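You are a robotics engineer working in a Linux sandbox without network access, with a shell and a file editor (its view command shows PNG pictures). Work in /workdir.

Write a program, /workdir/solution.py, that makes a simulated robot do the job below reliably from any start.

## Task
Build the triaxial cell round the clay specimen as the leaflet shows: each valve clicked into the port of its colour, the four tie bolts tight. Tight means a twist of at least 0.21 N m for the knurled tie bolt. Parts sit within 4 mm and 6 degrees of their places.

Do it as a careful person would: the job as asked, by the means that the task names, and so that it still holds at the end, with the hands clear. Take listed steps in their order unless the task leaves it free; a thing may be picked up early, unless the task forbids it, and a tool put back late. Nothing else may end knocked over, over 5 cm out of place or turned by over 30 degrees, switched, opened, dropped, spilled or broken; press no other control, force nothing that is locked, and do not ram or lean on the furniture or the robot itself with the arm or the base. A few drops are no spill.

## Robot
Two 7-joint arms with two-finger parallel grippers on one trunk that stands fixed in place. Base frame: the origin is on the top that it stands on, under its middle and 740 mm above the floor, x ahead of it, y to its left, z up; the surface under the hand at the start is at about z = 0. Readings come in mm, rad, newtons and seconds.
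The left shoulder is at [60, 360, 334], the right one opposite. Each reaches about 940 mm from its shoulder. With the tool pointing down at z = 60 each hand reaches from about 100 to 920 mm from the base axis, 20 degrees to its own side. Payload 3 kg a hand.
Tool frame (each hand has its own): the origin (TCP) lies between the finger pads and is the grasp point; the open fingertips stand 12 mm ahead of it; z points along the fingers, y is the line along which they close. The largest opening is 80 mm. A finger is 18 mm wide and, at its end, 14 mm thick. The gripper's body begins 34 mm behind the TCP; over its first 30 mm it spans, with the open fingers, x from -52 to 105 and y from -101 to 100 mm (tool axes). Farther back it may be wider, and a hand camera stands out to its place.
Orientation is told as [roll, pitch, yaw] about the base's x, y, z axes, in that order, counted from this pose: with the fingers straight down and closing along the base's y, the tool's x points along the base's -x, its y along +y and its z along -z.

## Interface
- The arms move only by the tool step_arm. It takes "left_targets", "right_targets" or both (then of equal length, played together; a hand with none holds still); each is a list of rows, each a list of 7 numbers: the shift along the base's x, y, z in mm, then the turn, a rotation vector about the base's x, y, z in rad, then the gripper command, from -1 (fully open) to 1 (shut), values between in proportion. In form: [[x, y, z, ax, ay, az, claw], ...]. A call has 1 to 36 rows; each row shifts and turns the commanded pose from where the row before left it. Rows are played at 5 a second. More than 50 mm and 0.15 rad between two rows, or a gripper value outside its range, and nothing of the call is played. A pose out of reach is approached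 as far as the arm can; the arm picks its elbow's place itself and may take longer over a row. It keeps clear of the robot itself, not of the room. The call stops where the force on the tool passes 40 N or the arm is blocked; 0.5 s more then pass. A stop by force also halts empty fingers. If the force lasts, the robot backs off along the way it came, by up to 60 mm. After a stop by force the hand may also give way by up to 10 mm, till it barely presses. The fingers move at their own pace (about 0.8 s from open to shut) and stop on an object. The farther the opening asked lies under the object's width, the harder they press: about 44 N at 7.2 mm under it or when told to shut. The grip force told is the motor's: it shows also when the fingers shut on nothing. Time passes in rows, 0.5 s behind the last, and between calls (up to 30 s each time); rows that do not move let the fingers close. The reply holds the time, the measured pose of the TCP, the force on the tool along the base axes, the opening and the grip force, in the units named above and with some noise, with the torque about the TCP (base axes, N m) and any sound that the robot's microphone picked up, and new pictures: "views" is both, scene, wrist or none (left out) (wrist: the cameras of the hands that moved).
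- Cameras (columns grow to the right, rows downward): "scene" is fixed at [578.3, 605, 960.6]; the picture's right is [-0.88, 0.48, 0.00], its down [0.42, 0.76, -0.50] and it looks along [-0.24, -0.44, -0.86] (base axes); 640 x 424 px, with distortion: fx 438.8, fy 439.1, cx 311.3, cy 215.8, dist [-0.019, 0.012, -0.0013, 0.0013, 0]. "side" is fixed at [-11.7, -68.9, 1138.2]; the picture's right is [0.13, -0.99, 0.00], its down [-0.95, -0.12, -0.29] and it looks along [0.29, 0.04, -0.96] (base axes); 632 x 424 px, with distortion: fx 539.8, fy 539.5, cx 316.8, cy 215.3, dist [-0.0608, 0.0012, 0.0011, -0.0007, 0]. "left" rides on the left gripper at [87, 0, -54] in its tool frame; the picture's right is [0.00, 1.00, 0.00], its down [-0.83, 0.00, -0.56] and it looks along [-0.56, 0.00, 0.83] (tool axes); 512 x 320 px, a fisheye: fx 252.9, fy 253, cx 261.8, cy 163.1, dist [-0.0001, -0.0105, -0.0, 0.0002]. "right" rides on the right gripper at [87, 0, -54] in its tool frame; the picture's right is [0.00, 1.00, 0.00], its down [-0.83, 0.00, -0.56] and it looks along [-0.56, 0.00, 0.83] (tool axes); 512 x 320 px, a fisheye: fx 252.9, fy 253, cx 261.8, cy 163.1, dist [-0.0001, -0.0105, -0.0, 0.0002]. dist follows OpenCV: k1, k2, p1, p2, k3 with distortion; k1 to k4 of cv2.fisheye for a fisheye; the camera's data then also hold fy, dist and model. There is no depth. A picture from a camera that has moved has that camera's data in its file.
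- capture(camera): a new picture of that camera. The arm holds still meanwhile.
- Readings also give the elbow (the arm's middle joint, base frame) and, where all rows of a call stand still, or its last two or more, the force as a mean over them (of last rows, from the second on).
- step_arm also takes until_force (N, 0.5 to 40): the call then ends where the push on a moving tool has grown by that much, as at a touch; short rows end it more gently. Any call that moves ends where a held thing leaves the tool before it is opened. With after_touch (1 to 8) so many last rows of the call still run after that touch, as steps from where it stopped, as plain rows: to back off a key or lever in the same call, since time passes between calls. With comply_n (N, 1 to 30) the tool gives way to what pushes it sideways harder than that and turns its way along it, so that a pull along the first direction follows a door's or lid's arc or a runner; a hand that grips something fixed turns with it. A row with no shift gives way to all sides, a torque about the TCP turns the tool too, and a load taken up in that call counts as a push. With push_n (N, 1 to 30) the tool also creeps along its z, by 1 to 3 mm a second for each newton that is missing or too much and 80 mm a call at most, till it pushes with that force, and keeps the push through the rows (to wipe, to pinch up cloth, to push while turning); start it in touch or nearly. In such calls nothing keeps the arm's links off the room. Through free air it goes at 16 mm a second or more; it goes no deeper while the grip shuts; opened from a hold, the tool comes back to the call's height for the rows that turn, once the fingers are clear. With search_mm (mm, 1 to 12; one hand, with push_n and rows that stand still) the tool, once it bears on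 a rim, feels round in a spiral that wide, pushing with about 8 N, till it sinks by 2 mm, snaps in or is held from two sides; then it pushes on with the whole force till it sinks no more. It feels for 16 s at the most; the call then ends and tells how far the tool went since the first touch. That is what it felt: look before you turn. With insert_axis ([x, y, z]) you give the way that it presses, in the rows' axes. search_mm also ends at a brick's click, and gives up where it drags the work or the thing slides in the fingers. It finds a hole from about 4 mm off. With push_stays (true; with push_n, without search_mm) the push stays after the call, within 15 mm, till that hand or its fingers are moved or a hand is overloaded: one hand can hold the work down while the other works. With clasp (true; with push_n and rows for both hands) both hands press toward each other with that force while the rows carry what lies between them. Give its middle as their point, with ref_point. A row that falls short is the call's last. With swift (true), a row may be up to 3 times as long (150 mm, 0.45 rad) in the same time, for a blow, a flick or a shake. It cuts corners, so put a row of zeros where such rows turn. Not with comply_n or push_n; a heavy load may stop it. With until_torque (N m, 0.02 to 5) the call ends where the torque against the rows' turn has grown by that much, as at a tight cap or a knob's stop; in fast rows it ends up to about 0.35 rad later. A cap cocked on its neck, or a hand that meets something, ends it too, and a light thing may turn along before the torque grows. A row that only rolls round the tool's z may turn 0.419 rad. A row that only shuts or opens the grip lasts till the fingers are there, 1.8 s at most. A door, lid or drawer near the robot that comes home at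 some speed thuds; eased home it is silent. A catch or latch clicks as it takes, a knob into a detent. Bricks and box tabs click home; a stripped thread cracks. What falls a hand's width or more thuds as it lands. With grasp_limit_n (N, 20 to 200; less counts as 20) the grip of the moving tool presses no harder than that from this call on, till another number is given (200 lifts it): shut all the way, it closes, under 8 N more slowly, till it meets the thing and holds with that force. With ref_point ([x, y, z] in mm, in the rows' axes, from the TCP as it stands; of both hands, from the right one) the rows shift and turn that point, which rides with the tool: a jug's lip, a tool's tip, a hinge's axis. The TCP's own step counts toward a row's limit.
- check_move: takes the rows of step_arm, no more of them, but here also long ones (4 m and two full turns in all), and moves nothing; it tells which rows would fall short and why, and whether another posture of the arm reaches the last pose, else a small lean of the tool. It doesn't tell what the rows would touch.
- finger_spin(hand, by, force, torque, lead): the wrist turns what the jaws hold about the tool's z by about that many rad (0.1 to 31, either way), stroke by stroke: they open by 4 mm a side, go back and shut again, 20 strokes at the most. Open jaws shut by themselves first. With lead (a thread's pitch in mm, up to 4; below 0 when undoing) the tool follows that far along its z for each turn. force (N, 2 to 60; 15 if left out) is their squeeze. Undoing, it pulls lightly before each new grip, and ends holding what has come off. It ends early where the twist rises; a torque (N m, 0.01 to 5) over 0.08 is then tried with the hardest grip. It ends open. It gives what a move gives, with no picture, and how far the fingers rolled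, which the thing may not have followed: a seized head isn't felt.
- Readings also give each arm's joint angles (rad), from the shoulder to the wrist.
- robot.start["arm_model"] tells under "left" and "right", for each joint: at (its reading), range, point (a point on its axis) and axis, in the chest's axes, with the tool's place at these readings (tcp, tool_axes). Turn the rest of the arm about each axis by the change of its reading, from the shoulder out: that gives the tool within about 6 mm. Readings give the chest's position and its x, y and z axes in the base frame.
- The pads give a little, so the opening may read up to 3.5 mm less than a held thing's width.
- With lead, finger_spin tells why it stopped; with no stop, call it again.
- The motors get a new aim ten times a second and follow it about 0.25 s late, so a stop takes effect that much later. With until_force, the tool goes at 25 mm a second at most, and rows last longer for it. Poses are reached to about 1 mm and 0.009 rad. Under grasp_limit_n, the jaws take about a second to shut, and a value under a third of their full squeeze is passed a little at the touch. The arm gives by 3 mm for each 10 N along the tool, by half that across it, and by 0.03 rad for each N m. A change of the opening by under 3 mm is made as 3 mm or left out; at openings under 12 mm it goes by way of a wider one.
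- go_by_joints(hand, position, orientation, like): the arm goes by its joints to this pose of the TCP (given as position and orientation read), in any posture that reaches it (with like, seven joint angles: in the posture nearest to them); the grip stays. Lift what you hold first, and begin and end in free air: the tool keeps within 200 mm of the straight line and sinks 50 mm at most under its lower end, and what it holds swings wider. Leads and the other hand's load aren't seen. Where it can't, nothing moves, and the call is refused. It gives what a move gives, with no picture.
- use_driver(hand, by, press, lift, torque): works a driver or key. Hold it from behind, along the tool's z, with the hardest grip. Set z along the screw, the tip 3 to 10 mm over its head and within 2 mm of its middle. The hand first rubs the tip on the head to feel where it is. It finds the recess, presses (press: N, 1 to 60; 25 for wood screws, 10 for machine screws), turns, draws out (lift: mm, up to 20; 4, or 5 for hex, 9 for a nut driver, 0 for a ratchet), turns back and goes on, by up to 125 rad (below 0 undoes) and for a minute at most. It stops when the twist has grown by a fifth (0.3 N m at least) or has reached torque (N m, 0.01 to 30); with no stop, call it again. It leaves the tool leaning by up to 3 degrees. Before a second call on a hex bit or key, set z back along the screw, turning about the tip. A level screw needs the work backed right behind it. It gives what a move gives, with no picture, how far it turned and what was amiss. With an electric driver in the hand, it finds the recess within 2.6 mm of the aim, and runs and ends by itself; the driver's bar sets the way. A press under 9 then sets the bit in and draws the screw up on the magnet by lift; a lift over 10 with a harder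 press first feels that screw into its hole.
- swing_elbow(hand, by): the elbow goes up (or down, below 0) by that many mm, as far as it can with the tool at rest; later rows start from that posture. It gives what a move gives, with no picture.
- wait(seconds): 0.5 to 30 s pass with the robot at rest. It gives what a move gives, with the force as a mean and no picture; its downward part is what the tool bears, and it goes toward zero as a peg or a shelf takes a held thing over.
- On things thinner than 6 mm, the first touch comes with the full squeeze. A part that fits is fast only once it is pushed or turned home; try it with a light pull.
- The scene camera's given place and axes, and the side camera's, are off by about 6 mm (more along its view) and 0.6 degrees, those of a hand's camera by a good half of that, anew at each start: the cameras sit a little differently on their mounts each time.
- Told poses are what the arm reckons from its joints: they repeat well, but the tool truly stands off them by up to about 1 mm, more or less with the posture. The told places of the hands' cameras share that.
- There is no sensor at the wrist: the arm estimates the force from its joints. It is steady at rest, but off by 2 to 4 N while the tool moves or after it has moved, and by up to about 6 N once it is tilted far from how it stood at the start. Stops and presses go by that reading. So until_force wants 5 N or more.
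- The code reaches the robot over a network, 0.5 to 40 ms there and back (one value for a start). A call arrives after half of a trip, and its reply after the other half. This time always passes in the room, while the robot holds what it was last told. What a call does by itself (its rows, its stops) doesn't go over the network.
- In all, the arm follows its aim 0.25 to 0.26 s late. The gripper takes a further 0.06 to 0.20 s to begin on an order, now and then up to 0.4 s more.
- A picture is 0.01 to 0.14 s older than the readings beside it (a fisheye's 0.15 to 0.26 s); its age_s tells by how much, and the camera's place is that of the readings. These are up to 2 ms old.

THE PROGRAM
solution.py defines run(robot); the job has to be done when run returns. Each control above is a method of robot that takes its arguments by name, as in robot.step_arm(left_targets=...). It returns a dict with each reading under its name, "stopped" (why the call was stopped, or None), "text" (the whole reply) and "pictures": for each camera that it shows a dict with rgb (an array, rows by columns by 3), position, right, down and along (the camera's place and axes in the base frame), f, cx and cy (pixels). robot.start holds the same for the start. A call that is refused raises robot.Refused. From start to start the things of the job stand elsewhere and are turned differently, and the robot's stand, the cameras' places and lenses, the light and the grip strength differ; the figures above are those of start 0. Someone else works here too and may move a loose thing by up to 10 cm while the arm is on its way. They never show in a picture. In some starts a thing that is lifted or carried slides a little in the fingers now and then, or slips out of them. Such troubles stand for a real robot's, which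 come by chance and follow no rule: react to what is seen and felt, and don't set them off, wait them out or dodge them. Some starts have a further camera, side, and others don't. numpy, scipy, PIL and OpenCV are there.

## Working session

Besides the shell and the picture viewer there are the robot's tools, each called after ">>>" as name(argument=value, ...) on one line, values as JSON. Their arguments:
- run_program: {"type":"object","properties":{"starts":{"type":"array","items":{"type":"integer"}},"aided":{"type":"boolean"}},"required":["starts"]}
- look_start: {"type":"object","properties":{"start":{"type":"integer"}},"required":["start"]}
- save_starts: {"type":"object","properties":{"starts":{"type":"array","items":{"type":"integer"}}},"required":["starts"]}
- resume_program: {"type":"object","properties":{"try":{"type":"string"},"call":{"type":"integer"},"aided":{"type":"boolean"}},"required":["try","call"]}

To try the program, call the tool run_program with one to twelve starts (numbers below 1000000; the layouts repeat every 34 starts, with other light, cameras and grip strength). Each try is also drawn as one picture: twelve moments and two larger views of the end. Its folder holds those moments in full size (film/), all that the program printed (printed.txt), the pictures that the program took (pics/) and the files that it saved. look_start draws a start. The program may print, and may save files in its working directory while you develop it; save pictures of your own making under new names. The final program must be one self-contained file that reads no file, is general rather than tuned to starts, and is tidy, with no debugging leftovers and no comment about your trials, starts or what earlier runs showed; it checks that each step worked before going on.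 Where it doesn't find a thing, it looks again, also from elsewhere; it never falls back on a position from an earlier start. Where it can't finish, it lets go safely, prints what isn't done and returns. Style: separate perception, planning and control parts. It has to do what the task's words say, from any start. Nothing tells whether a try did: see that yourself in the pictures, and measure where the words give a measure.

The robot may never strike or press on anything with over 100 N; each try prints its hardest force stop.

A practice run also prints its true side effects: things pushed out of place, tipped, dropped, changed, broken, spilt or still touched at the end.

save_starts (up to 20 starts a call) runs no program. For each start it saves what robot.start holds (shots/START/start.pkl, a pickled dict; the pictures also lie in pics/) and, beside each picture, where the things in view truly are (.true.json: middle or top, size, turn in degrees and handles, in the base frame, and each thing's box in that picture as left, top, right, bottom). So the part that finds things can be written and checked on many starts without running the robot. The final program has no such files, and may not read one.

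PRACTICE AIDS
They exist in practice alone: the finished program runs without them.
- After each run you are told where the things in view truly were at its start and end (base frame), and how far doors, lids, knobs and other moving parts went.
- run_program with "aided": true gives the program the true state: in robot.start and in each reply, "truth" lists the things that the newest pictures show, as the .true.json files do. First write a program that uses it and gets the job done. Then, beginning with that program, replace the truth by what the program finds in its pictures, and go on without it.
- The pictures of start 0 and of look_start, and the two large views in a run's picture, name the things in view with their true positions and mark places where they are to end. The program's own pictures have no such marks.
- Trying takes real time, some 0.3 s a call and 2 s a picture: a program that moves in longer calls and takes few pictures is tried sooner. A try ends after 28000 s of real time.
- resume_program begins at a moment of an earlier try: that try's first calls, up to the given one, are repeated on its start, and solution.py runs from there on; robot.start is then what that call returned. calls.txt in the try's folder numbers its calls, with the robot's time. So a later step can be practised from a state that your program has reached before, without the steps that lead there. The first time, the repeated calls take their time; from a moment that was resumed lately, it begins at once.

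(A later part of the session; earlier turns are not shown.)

View /workdir/tmp/sheet.jpg

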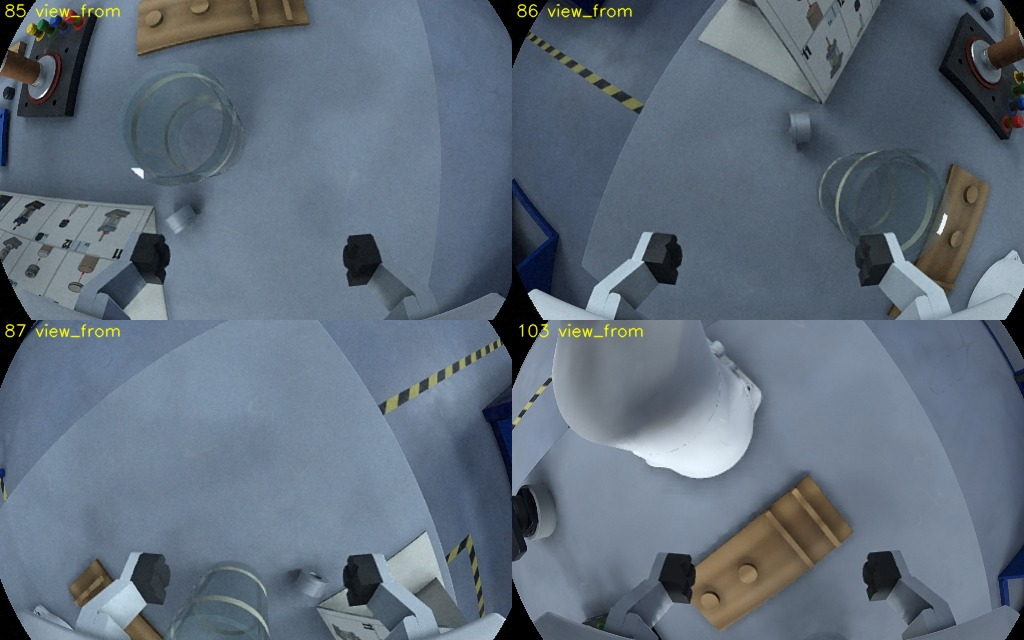

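```bash
cd /workdir; wc -l src/*.py; cat src/j_job.py
```

```text
    18 src/a_head.py
   145 src/b_geom.py
    68 src/c_parts.py
   172 src/d1_view.py
   183 src/d2_looks.py
   218 src/d3_find.py
   123 src/d4_stock.py
   169 src/e_kin.py
   283 src/f_plan.py
   416 src/g_moves.py
   210 src/h_ctrl.py
   488 src/j_job.py
   454 src/k_steps.py
  2947 total
# ============================================================================
# The job
# ============================================================================

WayOut = namedtuple("WayOut", "point direction")
Errand = namedtuple("Errand", [*Plan._fields, "parked"])


class Workshop:
    """The robot's moves, looks and grasps, of which the steps of the job are made."""

    def __init__(self, robot):
        self.rig = Rig(robot)
        self.things, self.arms = self.rig.things, list(self.rig.arms.values())
        self.able = self.arms
        self.fitted = []
        self.lost = {}

    # ---- getting about ----

    def plans(self, arm, options, without=(), opening=None, load=True, other_q=None):
        """The options that the arm can follow, best first."""
        room = self.rig.room(arm, without, other_q)
        steps = 1 if all(o.way[0] is o.way[-1] for o in options) else 4
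        return best_ways(room, arm.hand, options, arm.carried(opening, load), arm.q, steps)

    def best_plan(self, arms, options, without, opening=None):
        """The best plan that any of the arms can follow, with the other arm parked; or None.

        The jaws are as wide as each option's note says, unless an opening is given.
        """
        plans = []
        for arm, width in itertools.product(arms, sorted({opening or option.note.opening for option in options})):
            group = [option for option in options if opening or option.note.opening == width]
            other = self.rig.other(arm)
            parked = parking_posture(other.chain, other.q, group[0].way[0].p)
            plans += [(plan, parked) for plan in self.plans(arm, group, without, width, False, parked)[:1]]
        return min((Errand(*plan, parked) for plan, parked in plans), key=lambda plan: plan.cost, default=None)

    @contextmanager
    def shunning(self, arm, posture):
        """A posture in which the arm fails is shunned from then on."""
        try:
            yield
        except Trouble:
            if arm.holds or not arm.load:
                arm.shunned.append(posture)
            raise

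    def travel(self, arm, posture):
        with self.shunning(arm, posture):
            self.rig.travel(arm, posture)

    def go(self, arm, options, tries=3):
        """Takes the arm to the best of the options that it gets to."""
        plans = self.plans(arm, options)
        if not plans:
            raise Trouble(f"the {arm.hand} hand has no room")
        try:
            self.travel(arm, plans[0].entry)
        except Trouble:
            if tries == 1:
                raise
            self.go(arm, options, tries - 1)

    def enter(self, plan):
        """Clears the other arm away, and brings the plan's arm to its entry."""
        arm = self.rig.arms[plan.hand]
        self.park(self.rig.other(arm), plan.parked)
        if not arm.load:
            arm.set_opening(plan.option.note.opening)
        self.travel(arm, plan.entry)
        return arm

    def park(self, arm, posture=PARKING[0]):
        """Takes an arm out of the way; if the other one hinders that, it goes first."""
        try:
            self.rig.travel(arm, posture, roughly=20)
        except Trouble:
            self.rig.travel(self.rig.other(arm), PARKING[0], roughly=20)
            self.rig.travel(arm, posture, roughly=20)

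    def approach(self, arm, tool, direction=EZ, short=0.0, guarded=0.0):
        """Lines up with a pose and goes straight in, to that much short of it; the guarded end goes by feel."""
        start = tool.shifted(direction * dot(arm.pose.p - tool.p, direction))
        if norm(arm.pose.twist_to(start) * vec(1, 1, 1, 100, 100, 100)) > 2:
            arm.glide(start, 60)
        arm.way_out = WayOut(start.p, direction)
        if dot(arm.pose.p - tool.p, direction) > short + guarded + 3:
            arm.glide(tool.shifted((short + guarded) * direction), 70)
        if guarded:
            arm.settle(tool.shifted((short + guarded) * direction))
            if arm.feel(tool.p + short * direction - arm.pose.p, 9, 25):
                if dot(arm.pose.p - tool.p, direction) > short + 2:
                    raise Trouble(f"the {arm.hand} hand meets something on its way in")
                short = dot(arm.pose.p - tool.p, direction) + 1
        arm.settle(tool.shifted(short * direction))

    def lower(self, arm, tool, force=6.0, beyond=0.0, speed=8.0, along=0.0):
        """Lowers the load gently to a tool pose, or a little beyond; returns by how much it stayed short."""
        arm.feel(arm.way_to(tool, along) - beyond * EZ, force, speed)
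        self.check_grip(arm)
        return arm.pose.p[2] - tool.p[2]

    def leave(self, arm):
        """Takes the hand back out the way it came in, as far as the arm can follow that."""
        if arm.way_out:
            point, direction = arm.way_out
            arm.glide(arm.pose.shifted(direction * dot(point - arm.pose.p, direction)), 80, within=np.inf)
            arm.way_out = None

    # ---- looking ----

    def survey(self, yaw=0.0):
        """Pictures of the whole table, taken from above everything on it."""
        views = []
        self.things["unseen"] = Pose()
        try:
            for arm in self.arms:
                self.park(self.rig.other(arm))
                arm.set_opening(arm.OPEN)
                side, own = arm.chain.side, []
                for x, y in SURVEY_POINTS[::side]:
                    self.go(arm, viewing_options(arm.eye, vec(x, side * y, 0), 430, side * yaw, 0.3 + abs(yaw)))
                    own.append(self.rig.look(arm))
                arm.eye.white = np.median([view.table_colour() for view in own], axis=0)
                views += own
        finally:
            del self.things["unseen"]
        return views

    def calibrate(self, arm):
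        """Turns the hand round above the base, at two heights, to learn how its camera sits."""
        self.park(self.rig.other(arm))
        base, views = self.things["base"], []
        for height, yaws in ((260, (-3, -1, 1, 3)), (130, (3.4, 1.2, -1.2, -3.4))):
            for yaw in yaws:
                for plan in self.plans(arm, hovering_options(base([0, -24, 0]), height, yaw * np.pi / 4))[:1]:
                    self.travel(arm, plan.entry)
                    views.append(self.of(self.rig.look(arm), "base"))
        fit = calibrate(views, base)
        if fit is None or fit.quality < 0.7:
            raise Trouble(f"the {arm.hand} camera's pictures of the base do not agree")
        self.things["base"] = fit.pose
        return fit

    def get_bearings(self):
        """Finds all things on the table, and learns how the two cameras sit."""
        views = self.survey()
        stock = take_stock(views)
        if len(stock) <= len(STOCK):
            views += self.survey(np.pi / 2)
            stock = take_stock(views)
        if not {"base", "leaflet", "bolt rack"} <= set(stock):
            raise Trouble("the base, the leaflet or the bolt rack is not seen")
        self.things.update(stock)
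        for arm in self.arms[::-1]:
            self.calibrate(arm)
        self.things.update(take_stock(views), base=self.things["base"])

    def of(self, view, name):
        """The view as far as nothing else hides that part in it."""
        loads = {arm.load: arm.pose * arm.held for arm in self.arms if arm.load}
        return view.behind(solids_of({**self.things, **loads}, [name]))

    @property
    def landmark(self):
        """The part by which the cell is found: the base, until the plate hides it."""
        return "plate" if "plate" in self.fitted else "base"

    def note(self, name, pose):
        """Notes where a part is; the rest of the cell goes along with its landmark."""
        if name == self.landmark == "plate":
            pose = Pose.flat(pose.p, self.things[name].yaw + wrap(pose.yaw - self.things[name].yaw, np.pi / 2))
        if name == self.landmark:
            moved = pose * self.things[name].inverse()
            self.things.update({part: moved * self.things[part] for part in ["base"] + self.fitted if part in self.things})
        self.things[name] = as_fallen(name, pose, self.lost.pop(name, self.things.get(name, pose)))

    def locate(self, view, name):
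        """Finds a resting part in a close view, at its known place or not far from it."""
        view, known = self.of(view, name), self.things[name]
        fit = measure_around([view], name, known)
        pose = fit.pose
        if fit.quality < look_of(name).least - 0.05:
            pose = find([view], name, self.things, [(resting_as(name, known), known.p, 130)])
        if pose is None:
            self.lost[name] = known
            raise Trouble(f"the {name} is not where it was")
        self.note(name, pose)
        return self.things[name]

    def view_from(self, point, distance, yaw, slant=0.0):
        """A picture of a point from about that far and that side, taken by the free hand that gets the best view."""
        free = [arm for arm in self.arms if not arm.load]
        screens = [solid for solid in self.rig.room(free[0]).solids + self.rig.room(free[0]).own if solid.distance(point) > 10]
        options = viewing_options(free[0].eye, point, distance, yaw, 1.0, (slant, 0.3 - slant, 0.15, 0.5, 0.7), screens)
        plan = self.best_plan(free, options, [])
        if plan is None:
            raise Trouble("no hand has room for a look")
        return self.rig.look(self.enter(plan))

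    def lookouts(self, name):
        """Yields pictures in which to search for a part, with the trials for that: near by first, then all over."""
        last = self.lost.get(name)
        as_it_was = [(resting_as(name, last), last.p, 130)] if last else []

        def trials(centre, reach):
            return as_it_was + (hiding_places(name, self.things, centre, reach) if name != self.landmark else [])

        if last:
            yield [self.view_from(last.p - 50 * heading(yaw), 310, yaw) for yaw in (0, 2.1, -2.1)], trials(last.p, 190)
        for yaw in (0.0, np.pi / 2) if not any(arm.load for arm in self.arms) else ():
            yield self.survey(yaw), trials(TABLE_MIDDLE, TABLE_REACH)

    def examine(self, name, pose):
        """Looks closely at a part that may have tumbled; returns how it truly lies, or None if it is not there."""
        if kind_of(name) not in (*LOW_GRIPS, *STUBBY) and pose.axis[2] > 0.8:
            return pose
        middle, size = middle_of(name, pose), TURNED[kind_of(name)][-1][2]
        self.things[name] = pose
        try:
            views = [self.of(self.view_from(middle, 165 + size / 3, yaw, 0.3), name) for yaw in (1.0, 3.1, -1.0)]
        finally:
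            del self.things[name]
        found = find(views, name, self.things, hiding_places(name, self.things, middle, 20 + size / 2))
        return confirmed(views, name, [found, pose] if found else [pose])

    def seek(self, name):
        """Searches for a part that has gone astray."""
        if name != self.landmark:
            self.things.pop(name, None)
        ruled_out = []
        for views, trials in self.lookouts(name):
            views = [self.of(view, name) for view in views]
            pose = rod_in_rack(views, name, self.things) if kind_of(name) in RODS else None
            if pose:
                return self.note(name, pose)
            for _ in range(3):
                guess = find(views, name, self.things, trials, ruled_out)
                if guess is None:
                    break
                pose = self.examine(name, guess)
                if pose:
                    return self.note(name, pose)
                ruled_out.append(guess.p)
        raise Trouble(f"the {name} is not to be found")

    # ---- grasping and letting go ----

    def check_grip(self, arm):
        if not arm.holds:
            raise Trouble(f"the {arm.load} has left the hand")

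    def check_load(self, arm, view):
        """Makes sure that the hand still holds its load, and sees how it lies there now."""
        self.check_grip(arm)
        fit = measure_held(view, arm.load, arm.held)
        if fit.quality > 0.3:
            arm.held = fit.pose

    def grasp(self, arm, name, pose, grip):
        tool = arm.pose
        arm.set_opening(0, grip.force)
        width = arm.opening
        if abs(width - grip.width) > 3 if grip.width else width < 5:
            arm.set_opening(grip.opening)
            if name not in self.fitted and name in self.things:
                self.lost[name] = pose
            raise Trouble(f"the jaws shut to {width:.0f} mm on the {name}")
        arm.load, arm.grip, arm.held = name, grip._replace(width=width), closed_on(tool, pose, grip)

    def let_go(self, arm):
        """Opens the jaws; returns where that leaves the load."""
        pose = arm.pose * arm.held
        arm.set_opening(arm.grip.release)
        arm.load = None
        return pose

    def reach_for(self, name, options_for, arms):
        """Brings a hand above a part by the best of options_for(name, pose), and takes a close look.

        Returns the arm, and the plan with its way corrected by that look.
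        """
        for _ in range(4):
            planned = self.things[name]
            plan = self.best_plan(arms, options_for(name, planned), [name])
            if plan is None:
                self.lost[name] = planned
                raise Trouble(f"no hand has room at the {name}")
            arm, spot = self.enter(plan), plan.option.note.height * EZ
            pose = self.locate(self.rig.look(arm), name)
            twist = vec(pose(spot) - planned(spot), rotvec_of(turn_onto(planned.axis, pose.axis)))
            if norm(twist[:3]) < 4 and norm(twist[3:]) < 0.15:
                return arm, plan._replace(option=plan.option._replace(way=[tool.nudged(twist) for tool in plan.option.way]))
        raise Trouble(f"the {name} does not keep its place")

    def pick(self, name, options_for, arms):
        arm, plan = self.reach_for(name, options_for, arms)
        with self.shunning(arm, plan.inner):
            self.approach(arm, plan.option.way[0], guarded=26)
            self.grasp(arm, name, self.things[name], plan.option.note)
        del self.things[name]
        self.leave(arm)
        self.check_grip(arm)

    def shoves(self, name, pose):
        return shoves(self.rig.room(self.arms[0], [name]), name, pose)

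    def shove(self, name, options_for, arms):
        """Pushes a part along the table."""
        arm, plan = self.reach_for(name, options_for, arms)
        (_, end, start, _), before = plan.option.way, self.things[name]
        with self.shunning(arm, plan.inner):
            self.approach(arm, start, guarded=26)
            self.things[name] = self.lost[name] = before.shifted(0.8 * (end.p - start.p))
            arm.feel(end.p - arm.pose.p, 12, 25)
        self.leave(arm)
        if arm.load:
            self.locate(self.rig.look(arm), name)
        else:
            self.seek(name)
        if norm(self.things[name].p - before.p) < 5:
            arm.shunned.append(plan.inner)

    def rake_out(self, name, rod):
        """If no finger gets at a part, pushes it out of its corner with the end of a rod."""
        def with_hold(held):
            return lambda name, pose: pokes(self.rig.room(self.arms[0], [name, rod]), name, pose, rod, held)

        for _ in range(3):
            pose = self.things.get(name)
            if pose is None or any(self.cost_of(name, pose, ways, self.arms) < 20 for ways in (grasps, pinches, self.shoves)):
                return
            usual = with_hold(Pose.tool(GRIPS[rod].height * EZ).inverse())
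            self.able = [arm for arm in self.arms if self.cost_of(name, pose, usual, [arm]) < 40]
            if not self.able:
                return
            arm = self.take(rod)
            self.shove(name, with_hold(arm.held), [arm])

    def stand_up(self, name):
        """Stands a tube that has fallen over on its end."""
        arm, plan = self.reach_for(name, raisings, self.arms)
        _, *swing, mouth, _ = plan.option.way
        pose = self.things[name]
        if dot(pose.axis, mouth.axis) > 0:
            pose = end_for_end(name, pose)
        with self.shunning(arm, plan.inner):
            self.approach(arm, mouth, -mouth.axis, guarded=26)
            self.grasp(arm, name, pose, plan.option.note)
        del self.things[name]
        for tool in swing[::-1]:
            arm.glide(tool, 35)
            arm.way_out = WayOut(arm.pose.p + HOVER * EZ, EZ)
        self.things[name] = settled(name, self.let_go(arm))
        self.leave(arm)

    def pickers(self, name, pose):
        """The arms that are to pick a part up, so that it ends in a hand that is able to fit it."""
        if pose.axis[2] > 0.8:
            return self.able
        return self.arms if kind_of(name) in STUBBY else [self.rig.other(arm) for arm in self.able]

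    def cost_of(self, name, pose, options_for=grasps, arms=None):
        plan = self.best_plan(arms or self.pickers(name, pose), options_for(name, pose), [name])
        return plan.cost if plan else np.inf

    def get_at(self, name):
        """Picks a part up as it is wanted; in a tight corner it makes do with any grasp, or else with a shove."""
        if name not in self.things:
            self.seek(name)
        pose = self.things[name]
        if name == "chamber" and pose.axis[2] < 0.8:
            return self.stand_up(name)
        direct, pinched, shoved = self.cost_of(name, pose), np.inf, np.inf
        if direct > 7:
            pinched = self.cost_of(name, pose, pinches, self.arms) + 2
            shoved = self.cost_of(name, pose, self.shoves, self.arms) + 6
        if direct <= min(pinched, shoved):
            self.pick(name, grasps, self.pickers(name, pose))
        elif pinched <= shoved:
            self.pick(name, pinches, self.arms)
        else:
            self.shove(name, self.shoves, self.arms)

    def laying_plan(self, arm):
        """A plan for putting the load down on an open stretch of table, where it is easy to grasp again."""
        name, room = arm.load, self.rig.room(arm, other_q=PARKING[0])
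        best, least = None, np.inf
        for spot in open_spots(room, arm.pose.p):
            plan = self.best_plan([arm], laying_options(room, spot, name, arm.held), [], arm.grip.release)
            cost = plan.cost + min(self.cost_of(name, settled(name, plan.option.way[0] * arm.held)), 50) if plan else np.inf
            if cost < least:
                best, least = plan, cost
            if least < 8:
                break
        if best is None:
            raise Trouble(f"there is no room to put the {name} down")
        return best

    def set_aside(self, arm):
        name, plan = arm.load, self.laying_plan(arm)
        self.enter(plan)
        self.approach(arm, plan.option.way[0], short=20)
        self.lower(arm, plan.option.way[0], speed=15)
        pose = self.let_go(arm)
        self.things[name] = settled(name, pose)
        self.leave(arm)
        if angle_between(pose.axis, self.things[name].axis) > 0.25:
            self.lost[name] = self.things[name]
            self.seek(name)
            # A short part's ends look alike from the side, but it has not swapped them.
            found = self.things[name]
            if name in STUBBY and abs(found.axis[2]) < 0.8 and dot(found.axis, pose.axis) < -0.3:
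                self.things[name] = end_for_end(name, found)

    def hand_over(self, giver):
        """Passes a part that is held low to the other hand, which takes its top."""
        taker, name = self.rig.other(giver), giver.load
        grip = GRIPS[kind_of(name)]
        self.check_load(giver, self.rig.look(giver))
        for _ in range(3):
            held = giver.held
            grip = grip._replace(height=max(grip.height, giver.grip.height + 24, held.inverse().p[2] + 24))
            for offer in self.plans(giver, offering_options(held, grip.height, giver.chain.side)):
                tool = offer.option.way[0]
                takes = self.plans(taker, taking_options(tool, tool * held, grip), [name], grip.opening, other_q=offer.inner)
                if takes:
                    break
            else:
                self.set_aside(giver)
                raise Trouble(f"the hands have no room to pass the {name}")
            self.travel(giver, offer.inner)
            self.check_load(giver, self.rig.look(giver))
            if angle_between(held.axis, giver.held.axis) < 0.12:
                break
        taker.set_opening(grip.opening)
        self.travel(taker, takes[0].entry)
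        view = self.rig.look(taker)
        self.check_grip(giver)
        pose = measure([view], name, giver.pose * giver.held, vec(1.5, 1.5, 1.5, 0.01, 0.01, 0.01), reach=6).pose
        take = min((o.way[0] for o in taking_options(giver.pose, pose, grip)), key=lambda t: norm(taker.pose.twist_to(t)[3:]))
        self.approach(taker, take, -take.axis, guarded=18)
        self.grasp(taker, name, pose, grip)
        self.let_go(giver)
        giver.way_out = WayOut(backed_off(giver.pose).p, -giver.pose.axis)
        self.leave(giver)
        self.leave(taker)

    def take(self, name):
        """Gets a part, by its top, into a hand that is able to fit it; returns that arm."""
        for _ in range(12):
            arm = next((arm for arm in self.arms if arm.load == name), None)
            if arm is None:
                self.get_at(name)
            elif arm.grip.use == "fit" and arm in self.able and arm.held.axis[2] < -0.7:
                return arm
            elif arm.grip.use == "pass" and self.rig.other(arm) in self.able:
                self.hand_over(arm)
            else:
                self.set_aside(arm)
        raise Trouble(f"the {name} does not come into a hand as it should")

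    def note_loss(self, name, pose):
        """Notes where a part has gone that left the hand at that pose.  A bolt that ran through the plate stands in it."""
        if name in BOLTS and "plate" in self.fitted:
            holes = self.things["plate"](BOLT_HOLES)
            hole = holes[norm(holes - pose.p).argmin()]
            if norm((hole - pose.p)[:2]) < 10 and pose.p[2] < hole[2]:
                self.things[name] = Pose(vec(hole[:2], DECK))
                return
        self.lost[name] = settled(name, pose)

    def recover(self):
        """Brings the hands back into free air after a trouble, and looks for what has gone astray."""
        for arm in sorted(self.arms, key=lambda arm: arm.way_out is None):
            arm.rest()
            if arm.load and not arm.holds:
                self.note_loss(arm.load, arm.pose * arm.held)
                arm.load = None
            if not arm.load and arm.asked_opening == 0:
                arm.set_opening(arm.grip.release)
            self.leave(arm)
        for name in list(self.lost):
            self.seek(name)
```

```bash
cd /workdir; cat src/k_steps.py
```

```text
# Where each stacked part's underside comes to rest, and the height that it must clear to get there.
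SEATS = {"ring": (22.0, 44), "stone 1": (44.0, 44), "specimen": (50.4, 50.4), "stone 2": (126.4, 126.4),
         "cap": (132.8, 132.8), "chamber": (27.0, 154), "plate": (161.0, 167)}
PLATE_TOP = SEATS["plate"][0] + PLATE_FACE
BUSH_MIDDLE, BUSH_TOP = 184.0, 207.0
VALVE_SEAT = 12.0
THREAD_START, NEARLY_HOME, THREAD_END = 19.3, 12.7, 11.5
LEAD = 1.25 / (2 * np.pi)
FIRST_TURN, LAST_PULL, AT_ONCE = 1.2, 0.7, 0.6
PISTON_SEAT = 148.5
ANVIL_SOCKET = 11.5
PATIENCE = 6000.0


class Builder(Workshop):
    """The steps of the leaflet."""

    def __init__(self, robot):
        super().__init__(robot)
        self.snug = set()
        self.attempt = 0

    # ---- setting a part on the cell ----

    def refit(self, view, name):
        """The pose of a part of the cell, brought up to date if there is a view."""
        if view:
            self.locate(view, self.landmark)
            if self.landmark == "plate":
                base = measure([self.of(view, "base")], "base", self.things["base"], vec(1, 1, 0, 0, 0, 0.01), reach=3)
                if base.quality > 0.7 and base.seen > 60:
                    self.things["base"] = base.pose
        return self.things[name]

    def seat_on(self, name, height, point=(0, 0, 0)):
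        """A seat is a function from a view, or None, to a point and the direction up from it."""
        return lambda view: (vec(self.refit(view, name)(point)[:2], height), EZ)

    def setting_plan(self, arm, name, held, seat, depth):
        """A plan for setting a held part on its seat, from well above what lies depth above that; or None."""
        beneath = [part for part in ["base"] + self.fitted if kind_of(part) not in ("valve", "bolt")]
        yaw = self.things["base"].yaw if name == "plate" else None
        options = setting_options(held, seat(None)[0], depth + 35, yaw, FIRST_TURN if name in BOLTS else 0.0)
        return self.best_plan([arm], options, beneath + [name], GRIPS[kind_of(name)].width)

    def fetch(self, name, seat, depth):
        """Gets a part into a hand that has room to set it on its seat; returns that arm.

        A hold that has failed again and again is given up for a new one.
        """
        for arm in self.arms:
            if arm.load == name and self.attempt % 3 == 2:
                self.set_aside(arm)
        grip = GRIPS[kind_of(name)]
        holds = {arm: arm.held if arm.load == name and arm.grip.use == "fit" else
                 Pose.tool([0, grip.offset, grip.height]).inverse() for arm in self.arms}
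        self.able = [arm for arm in self.arms if self.setting_plan(arm, name, holds[arm], seat, depth)] or self.arms
        return self.take(name)

    def bring(self, arm, seat, depth):
        """Carries the load to above its seat, and returns the tool pose that sets it there."""
        for _ in range(3):
            plan = self.setting_plan(arm, arm.load, arm.held, seat, depth)
            if plan is None:
                raise Trouble(f"the {arm.hand} hand has no room to fit the {arm.load}")
            self.enter(plan)
            tool = self.aim(arm, plan.option.way[-2], seat)
            change = plan.option.way[-2].twist_to(tool)
            if norm(change[:3]) < 12 and norm(change[3:]) < 0.2:
                return tool
        raise Trouble(f"the {arm.load} does not come to its place")

    def aim(self, arm, tool, seat):
        """Corrects a tool pose for setting the load on its seat, by a picture of both."""
        view = self.rig.look(arm)
        self.check_load(arm, view)
        point, axis = seat(view)
        return aligned(tool, arm.held, point, axis, self.things["base"].yaw if arm.load == "plate" else None)

    def hover(self, arm, seat, depth):
        """Brings the load to just above what lies depth above its seat; returns the seated tool pose."""
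        first = self.bring(arm, seat, depth)
        self.approach(arm, first, first.R @ arm.held.axis, depth + 8)
        tool = self.aim(arm, first, seat)
        if norm(tool.p - first.p) > 12:
            raise Trouble(f"the {arm.load} or its place has moved")
        return tool

    def dab(self, arm, tool, sink, pivot=0.0, proof=None):
        """Dabs round an opening with the load's end until that sinks in; returns how far off it went in.

        At the tool pose the end is thought to be level with the opening's rim.  Once in, it sinks
        freely by sink.  With a pivot, the load is not shifted but swung about a point that far up it.
        A proof is a test of being in, for where the rim's height is in doubt.
        """
        end, axes = tool(arm.held.p), axes_at(tool, arm.held)
        spread = vec(0.7 + norm(arm.held.p) / 250, 1.2 if pivot else 0.7) * (1 + self.attempt / 3)
        rim, touches, up = -0.5, [], axes[2]
        for _ in range(25):
            offset = likeliest_spot([t[:2] for t in touches if t[2] > rim - sink / 2], spread) @ axes[:2]
            trial = swung(tool, end + pivot * up, end, offset) if pivot else tool.shifted(offset)
            above = trial.shifted((rim + (3 if touches else 6.5)) * up)
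            if pivot:
                arm.glide(above, 40)
            arm.settle(above, 0.5, pivot)
            self.lower(arm, trial.shifted((rim - sink - 1) * up), along=pivot)
            touch = axes @ (arm.pose(arm.held.p) - end)
            sunk = touch[2] < rim - sink / 2
            if ((sunk or not touches) and proof()) if proof else sunk:
                return touch[:2] @ axes[:2]
            rim = max(rim, touch[2])
            touches.append(touch)
            arm.glide(arm.pose.shifted((rim + 3 - dot(arm.pose(arm.held.p) - end, up)) * up), 20)
        raise Trouble(f"the {arm.load} does not find its way in")

    def thread(self, arm, seat, depth, sink):
        """Feeds the load's end into an opening that lies depth above its seat; returns the seated tool pose."""
        tool = self.hover(arm, seat, depth)
        return tool.shifted(self.dab(arm, tool.shifted(depth * tool.R @ arm.held.axis), sink))

    def gauge(self, arm, tool, doubt):
        """Learns by a touch how far a rod hangs out of the fingers; returns by how much more than was thought.

        At the tool pose its end is thought, to within doubt, to rest on a face.
        """
        arm.glide(tool.shifted(doubt * EZ), 30)
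        more = self.lower(arm, tool, 7, beyond=doubt) + 0.5
        if more < 2 - doubt:
            raise Trouble(f"the {arm.load} meets nothing beside its hole")
        arm.held = arm.held.shifted(-more * arm.held.axis)
        arm.glide(arm.pose.shifted(4 * EZ), 20)
        return more

    def start_rod(self, arm, seat, depth, sink):
        """Starts a long rod into its hole in the plate and stands it straight; returns the seated tool pose.

        Where its end goes in tells how it hangs in the fingers.
        """
        tool = self.hover(arm, seat, depth + 6)
        point, up, closing = tool(arm.held.p), tool.R @ arm.held.axis, tool.R[:, 1]
        inward = heading(bearing(self.things["plate"].p - point))
        tool = tool.shifted(self.gauge(arm, tool.shifted(depth * up + 11 * inward), 14) * up)
        offset = 0.8 * self.dab(arm, tool.shifted(depth * up), sink)
        aside = closing * dot(offset, closing)
        arm.held = tool.inverse() * swung(tool * arm.held, tool.p, point, aside - offset)
        tool = aligned(tool, arm.held, point + aside, up)
        arm.settle(tool.shifted(dot(arm.pose.p - tool.p, up) * up))
        return tool

    def press(self, arm, tool, most, is_home):
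        """Pushes the load down by short steps until it is home or the push has grown by most; tells which."""
        unloaded = arm.force[2]
        for _ in range(14):
            if is_home() or arm.force[2] - unloaded > most or arm.shift(vec(0.6 * (tool.p - arm.pose.p)[:2], -1.8, 0, 0, 0), 10):
                break
        return is_home()

    def release(self, arm, height):
        """Lets go of a part that is fitted at that height."""
        name, pose = arm.load, self.let_go(arm)
        self.things[name] = Pose.flat(vec(pose.p[:2], height), pose.yaw)
        self.fitted.append(name)
        self.leave(arm)

    def inspect(self, name, arm, allowed):
        """Makes sure that a part sits on the cell's axis; if not, it counts as not fitted.

        The first look is taken by the arm that has just set it there, if there is one.
        """
        view = arm and self.rig.look(arm)
        for yaw in (0.0, 2.1, None):
            if view:
                if name != "plate":
                    self.refit(view, name)
                views = [self.of(view, name)]
                fit = measure_around(views, name, self.things[name])
                if fit.quality > look_of(name).least - 0.05 and is_marked(views, name, fit.pose):
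                    break
            if yaw is None:
                self.fitted.remove(name)
                self.lost[name] = self.things[name]
                raise Trouble(f"the {name} is not on the cell")
            view = self.view_from(self.things[name].p, 260, yaw)
        self.things[name] = fit.pose
        marks = BOLT_HOLES if name == "plate" else np.zeros((1, 3))
        off = cdist(fit.pose(marks)[:, :2], self.things["base"](marks)[:, :2]).min(1).max()
        if off > min(allowed + 0.5 * self.attempt, 3.5):
            self.fitted.remove(name)
            raise Trouble(f"the {name} sits {off:.1f} mm off")

    # ---- the steps ----

    def fit_valve(self, name):
        if name in self.fitted:
            return
        seat, depth = self.seat_on("base", VALVE_SEAT, PORTS[VALVES.index(name)]), DECK + 0.6 - VALVE_SEAT
        arm = self.fetch(name, seat, depth)
        self.rig.sounds.clear()
        tool = self.thread(arm, seat, depth, 2.9)
        if not self.press(arm, tool, 29, lambda: any("snap" in sound for sound in self.rig.sounds)):
            raise Trouble(f"the {name} does not click")
        self.release(arm, VALVE_SEAT)

    def fit_valves(self):
        """Fits the valves, each time the one that is easiest to grasp."""
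        failures = {name: 0 for name in VALVES if name not in self.fitted}
        while failures:
            costs = {name: self.cost_of(name, self.things[name], arms=self.arms) for name in failures if name in self.things}
            name = min(failures, key=lambda name: 100 * failures[name] + min(costs.get(name, 50), 50))
            try:
                self.persist(self.fit_valve, name, attempts=3)
                del failures[name]
            except Trouble:
                failures[name] += 1
                self.empty_hands()
                if failures[name] == 3:
                    raise

    def stack(self, name):
        arm = None
        if name not in self.fitted:
            height, clears = SEATS[name]
            let_go_at = SPIGOT_TOP + 0.7 if name == "ring" else height
            seat = self.seat_on("chamber" if name == "plate" else "base", let_go_at)
            arm = self.fetch(name, seat, clears - let_go_at)
            tool = self.hover(arm, seat, clears - let_go_at)
            # A part that only has to stand on a face may have slid in the fingers, and then touches it early.
            early = 8.0 if kind_of(name) in FACE_TO_FACE else 2.5
            for level in sorted({clears - let_go_at + 3.5, 12 if name == "chamber" else 3.5}, reverse=True):
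                short = self.lower(arm, tool.shifted(level * EZ), 8 if level > 4 else 6, speed=25 if name == "chamber" else 8)
                if short > max(early - level, 3):
                    raise Trouble(f"something is in the way of the {name}")
                arm.settle(tool.shifted((level + max(short, 0)) * EZ), 0.5)
            if self.lower(arm, tool, beyond=0 if name == "ring" else 1.5) > early:
                raise Trouble(f"the {name} does not go down to its seat")
            self.release(arm, height)
        self.inspect(name, arm, 3.0 if name == "ring" else 2.0)

    def bolt_seat(self, name):
        """The line from a bolt's threaded hole in the base through the plate's hole above it."""
        def seat(view):
            above = self.refit(view, "plate")(BOLT_HOLES + PLATE_FACE * EZ)
            thread = self.things["base"](BOLT_HOLES[BOLTS.index(name)] + THREAD_START * EZ)
            return thread, unit(above[norm(above - thread).argmin()] - thread)
        return seat

    def catch_thread(self, arm, tool):
        """Feels for the base's hole with a bolt that runs through the plate, and starts it in the thread.

        At the tool pose its end is thought to be level with the deck.  The grip is light, so that
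        the bolt can give when the thread draws it in.
        """
        def is_fast():
            return arm.holds and arm.starts_thread(FIRST_TURN)

        arm.set_opening(0, 20)
        try:
            self.dab(arm, tool, DECK - THREAD_START - 0.3, PLATE_TOP - 5 - DECK, is_fast)
        except Trouble:
            if not is_fast():
                raise

    def insert_bolt(self, name):
        """Feeds a bolt through the plate and starts it in its thread."""
        if name in self.fitted:
            return
        seat, depth = self.bolt_seat(name), PLATE_TOP - THREAD_START
        arm = self.fetch(name, seat, depth + 6)
        tool = self.start_rod(arm, seat, depth, 8.0)
        up = tool.R @ arm.held.axis
        for height in np.linspace(depth - 10, 10, 4)[1:]:
            if self.lower(arm, tool.shifted(height * up), 10, speed=25, along=depth - height) > 3:
                raise Trouble(f"the {name} sticks in the plate")
        self.catch_thread(arm, tool.shifted((DECK - THREAD_START) * up))
        arm.way_out = WayOut(arm.pose.p + HOVER * EZ, EZ)
        self.release(arm, THREAD_START - FIRST_TURN * LEAD)

    def head_of(self, name, view=None):
        """Where a bolt in the cell is to be gripped."""
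        foot, up = self.bolt_seat(name)(view)
        return vec((foot + up * (PLATE_TOP - THREAD_START))[:2], self.things[name].p[2] + GRIPS["bolt"].height)

    def sink(self, name, by):
        """Notes that a bolt has gone down by that much."""
        bolt = self.things[name]
        self.things[name] = bolt.shifted(-min(by, bolt.p[2] - THREAD_END) * EZ)

    def strokes(self, name, angles):
        """Grips a bolt's head again and again; yields the arm and the angle that it may turn by each time."""
        grip, head = GRIPS["bolt"], self.head_of(name)
        plan = self.best_plan(self.arms, winding_options(head, angles), [name])
        if plan is None:
            raise Trouble(f"no hand has room to turn the {name}")
        arm = self.enter(plan)
        aimed = plan.option.way[-2].shifted(self.head_of(name, self.rig.look(arm)) - head)

        def tool():
            return Pose(vec(aimed.p[:2], self.things[name].p[2] + grip.height), aimed.R)

        self.approach(arm, tool(), guarded=22)
        arm.way_out = WayOut(plan.option.way[-1].p, EZ)
        for _ in range(int(7 * np.pi / plan.option.note.angle) + 9):
            self.grasp(arm, name, Pose(tool().p - grip.height * EZ), grip)
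            arm.load = None
            yield arm, plan.option.note.angle
            arm.set_opening(grip.release)
            arm.roll(-arm.rolled_since(aimed))
            arm.settle(tool())
        raise Trouble(f"the {name} turns and turns without getting tight")

    def take_hand_off(self, arm):
        arm.set_opening(arm.grip.release)
        self.leave(arm)

    def run_down(self, name):
        """Screws a bolt nearly home."""
        for arm, stroke in self.strokes(name, (4.4, 3.2, 2.0, 1.2)):
            to_go = (self.things[name].p[2] - NEARLY_HOME) / LEAD
            stroke = np.clip(to_go, 0.3, stroke)
            arm.shift(vec(0, 0, -0.7, 0, 0, 0), 10)
            if arm.roll(stroke):
                raise Trouble(f"the {name} does not turn")
            self.sink(name, stroke * LEAD)
            if to_go - stroke < 0.3:
                return self.take_hand_off(arm)

    def draw_tight(self, name):
        """Turns a bolt until it resists two new grips at once, so that the fingers slip on it.

        That takes well over the twist asked for.  Returns the angle that it turned without resisting.
        """
        given, firm = 0.0, 0
        for arm, stroke in self.strokes(name, (2.0, 1.2) if name in self.snug else (3.8, 2.6, 2.0, 1.2)):
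            turned, resisted = arm.wind(stroke - LAST_PULL, 0.12)
            if resisted:
                arm.roll(LAST_PULL, 0.12)
            self.sink(name, turned * LEAD)
            given, firm = given + turned, firm + 1 if resisted and turned < AT_ONCE else 0
            if firm == 2:
                self.snug.add(name)
                self.take_hand_off(arm)
                return given

    def tighten(self):
        """Runs the bolts down and draws them tight crosswise, round by round, until none gives any more."""
        for name in BOLTS:
            self.persist(self.run_down, name, attempts=4)
        for _ in range(5):
            if max([self.persist(self.draw_tight, name, attempts=4) for name in BOLTS]) < 2 * AT_ONCE:
                return
        print("The bolts still gave a little in the last round.")

    def find_recess(self, arm, tool):
        """Lowers the piston into the cap's recess.

        Where it meets the cap's face instead, it is swung about in the bush until it goes in,
        and then the other way, which draws the cap back to the middle.
        """
        end = tool(arm.held.p)

        def sinks(offset, lift):
            leaning = swung(tool, vec(end[:2], BUSH_MIDDLE), end, offset)
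            if lift:
                arm.glide(leaning.shifted(lift * EZ), 15)
            return self.lower(arm, leaning, 6, beyond=6, speed=5) < 3

        if sinks(np.zeros(3), 0):
            return
        for offset in circle(1.6, 0, 6)[[0, 2, 4, 1, 3, 5]]:
            if sinks(offset, 8) and sinks(-offset, 1.5) and sinks(np.zeros(3), 1.5):
                return
        raise Trouble("the piston does not reach the cap's recess")

    def fit_piston(self, name):
        """Pushes the piston through the bush, in which it rubs, down into the cap's recess."""
        if name in self.fitted:
            return
        if self.attempt < 4:
            self.rake_out("anvil", name)
        seat, depth = self.seat_on("plate", PISTON_SEAT), BUSH_TOP - PISTON_SEAT
        arm = self.fetch(name, seat, depth + 6)
        tool = self.start_rod(arm, seat, depth, 5.0)
        for height in (38, 20, 9):
            if arm.shift(vec(arm.way_to(tool.shifted(height * EZ), depth - height - 20), 0, 0, 0), 15):
                raise Trouble("the piston sticks in the bush")
        self.find_recess(arm, tool)
        self.release(arm, (arm.pose * arm.held).p[2])

    def fit_anvil(self, name):
        arm = None
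        if name not in self.fitted:
            height = self.things["piston"].p[2] + TURNED["piston"][0][2] - ANVIL_SOCKET
            seat = self.seat_on("plate", height)
            arm = self.fetch(name, seat, ANVIL_SOCKET)
            tool = self.thread(arm, seat, ANVIL_SOCKET, 5.5)
            self.press(arm, tool, 12, lambda: arm.pose.p[2] < tool.p[2] + 1.8)
            if arm.pose.p[2] > tool.p[2] + 3:
                raise Trouble("the anvil does not go down on the piston")
            self.release(arm, height)
        self.inspect(name, arm, 3.0)

    # ---- the whole ----

    def persist(self, step, *arguments, attempts=8):
        """Does a step; after a trouble it puts things right and tries again."""
        for self.attempt in range(attempts):
            try:
                if self.attempt:
                    self.recover()
                return step(*arguments)
            except Trouble as trouble:
                print(f"Trouble: {trouble}.")
                if self.attempt == attempts - 1 or self.rig.reply["clock"] > PATIENCE:
                    raise

    def empty_hands(self):
        """Gets the hands out of the work, and puts down on the table what they hold."""
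        self.lost.clear()
        self.recover()
        for arm in self.arms:
            if arm.load:
                self.set_aside(arm)

    def stand_back(self):
        self.empty_hands()
        for arm in self.arms:
            self.park(arm)

    def steps(self):
        """The leaflet's steps in their order, each with its title."""
        def tried(step, *arguments):
            return lambda: self.persist(step, *arguments)

        return [("finding the parts", tried(self.get_bearings)), ("valves", self.fit_valves),
                *[(name, tried(self.stack, name)) for name in SEATS],
                *[(name, tried(self.insert_bolt, name)) for name in BOLTS], ("tightening", self.tighten),
                ("piston", tried(self.fit_piston, "piston")), ("anvil", tried(self.fit_anvil, "anvil"))]


def run(robot):
    job = Builder(robot)
    steps = job.steps()
    try:
        while steps:
            steps[0][1]()
            steps.pop(0)
        print("The cell is built.")
    except Exception as error:
        print(f"Stopped: {error}. Not done:", ", ".join(title for title, _ in steps))
    try:
        job.persist(job.stand_back, attempts=3)
    except Trouble:
        print("The arms could not be taken back to their places of rest.")
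```

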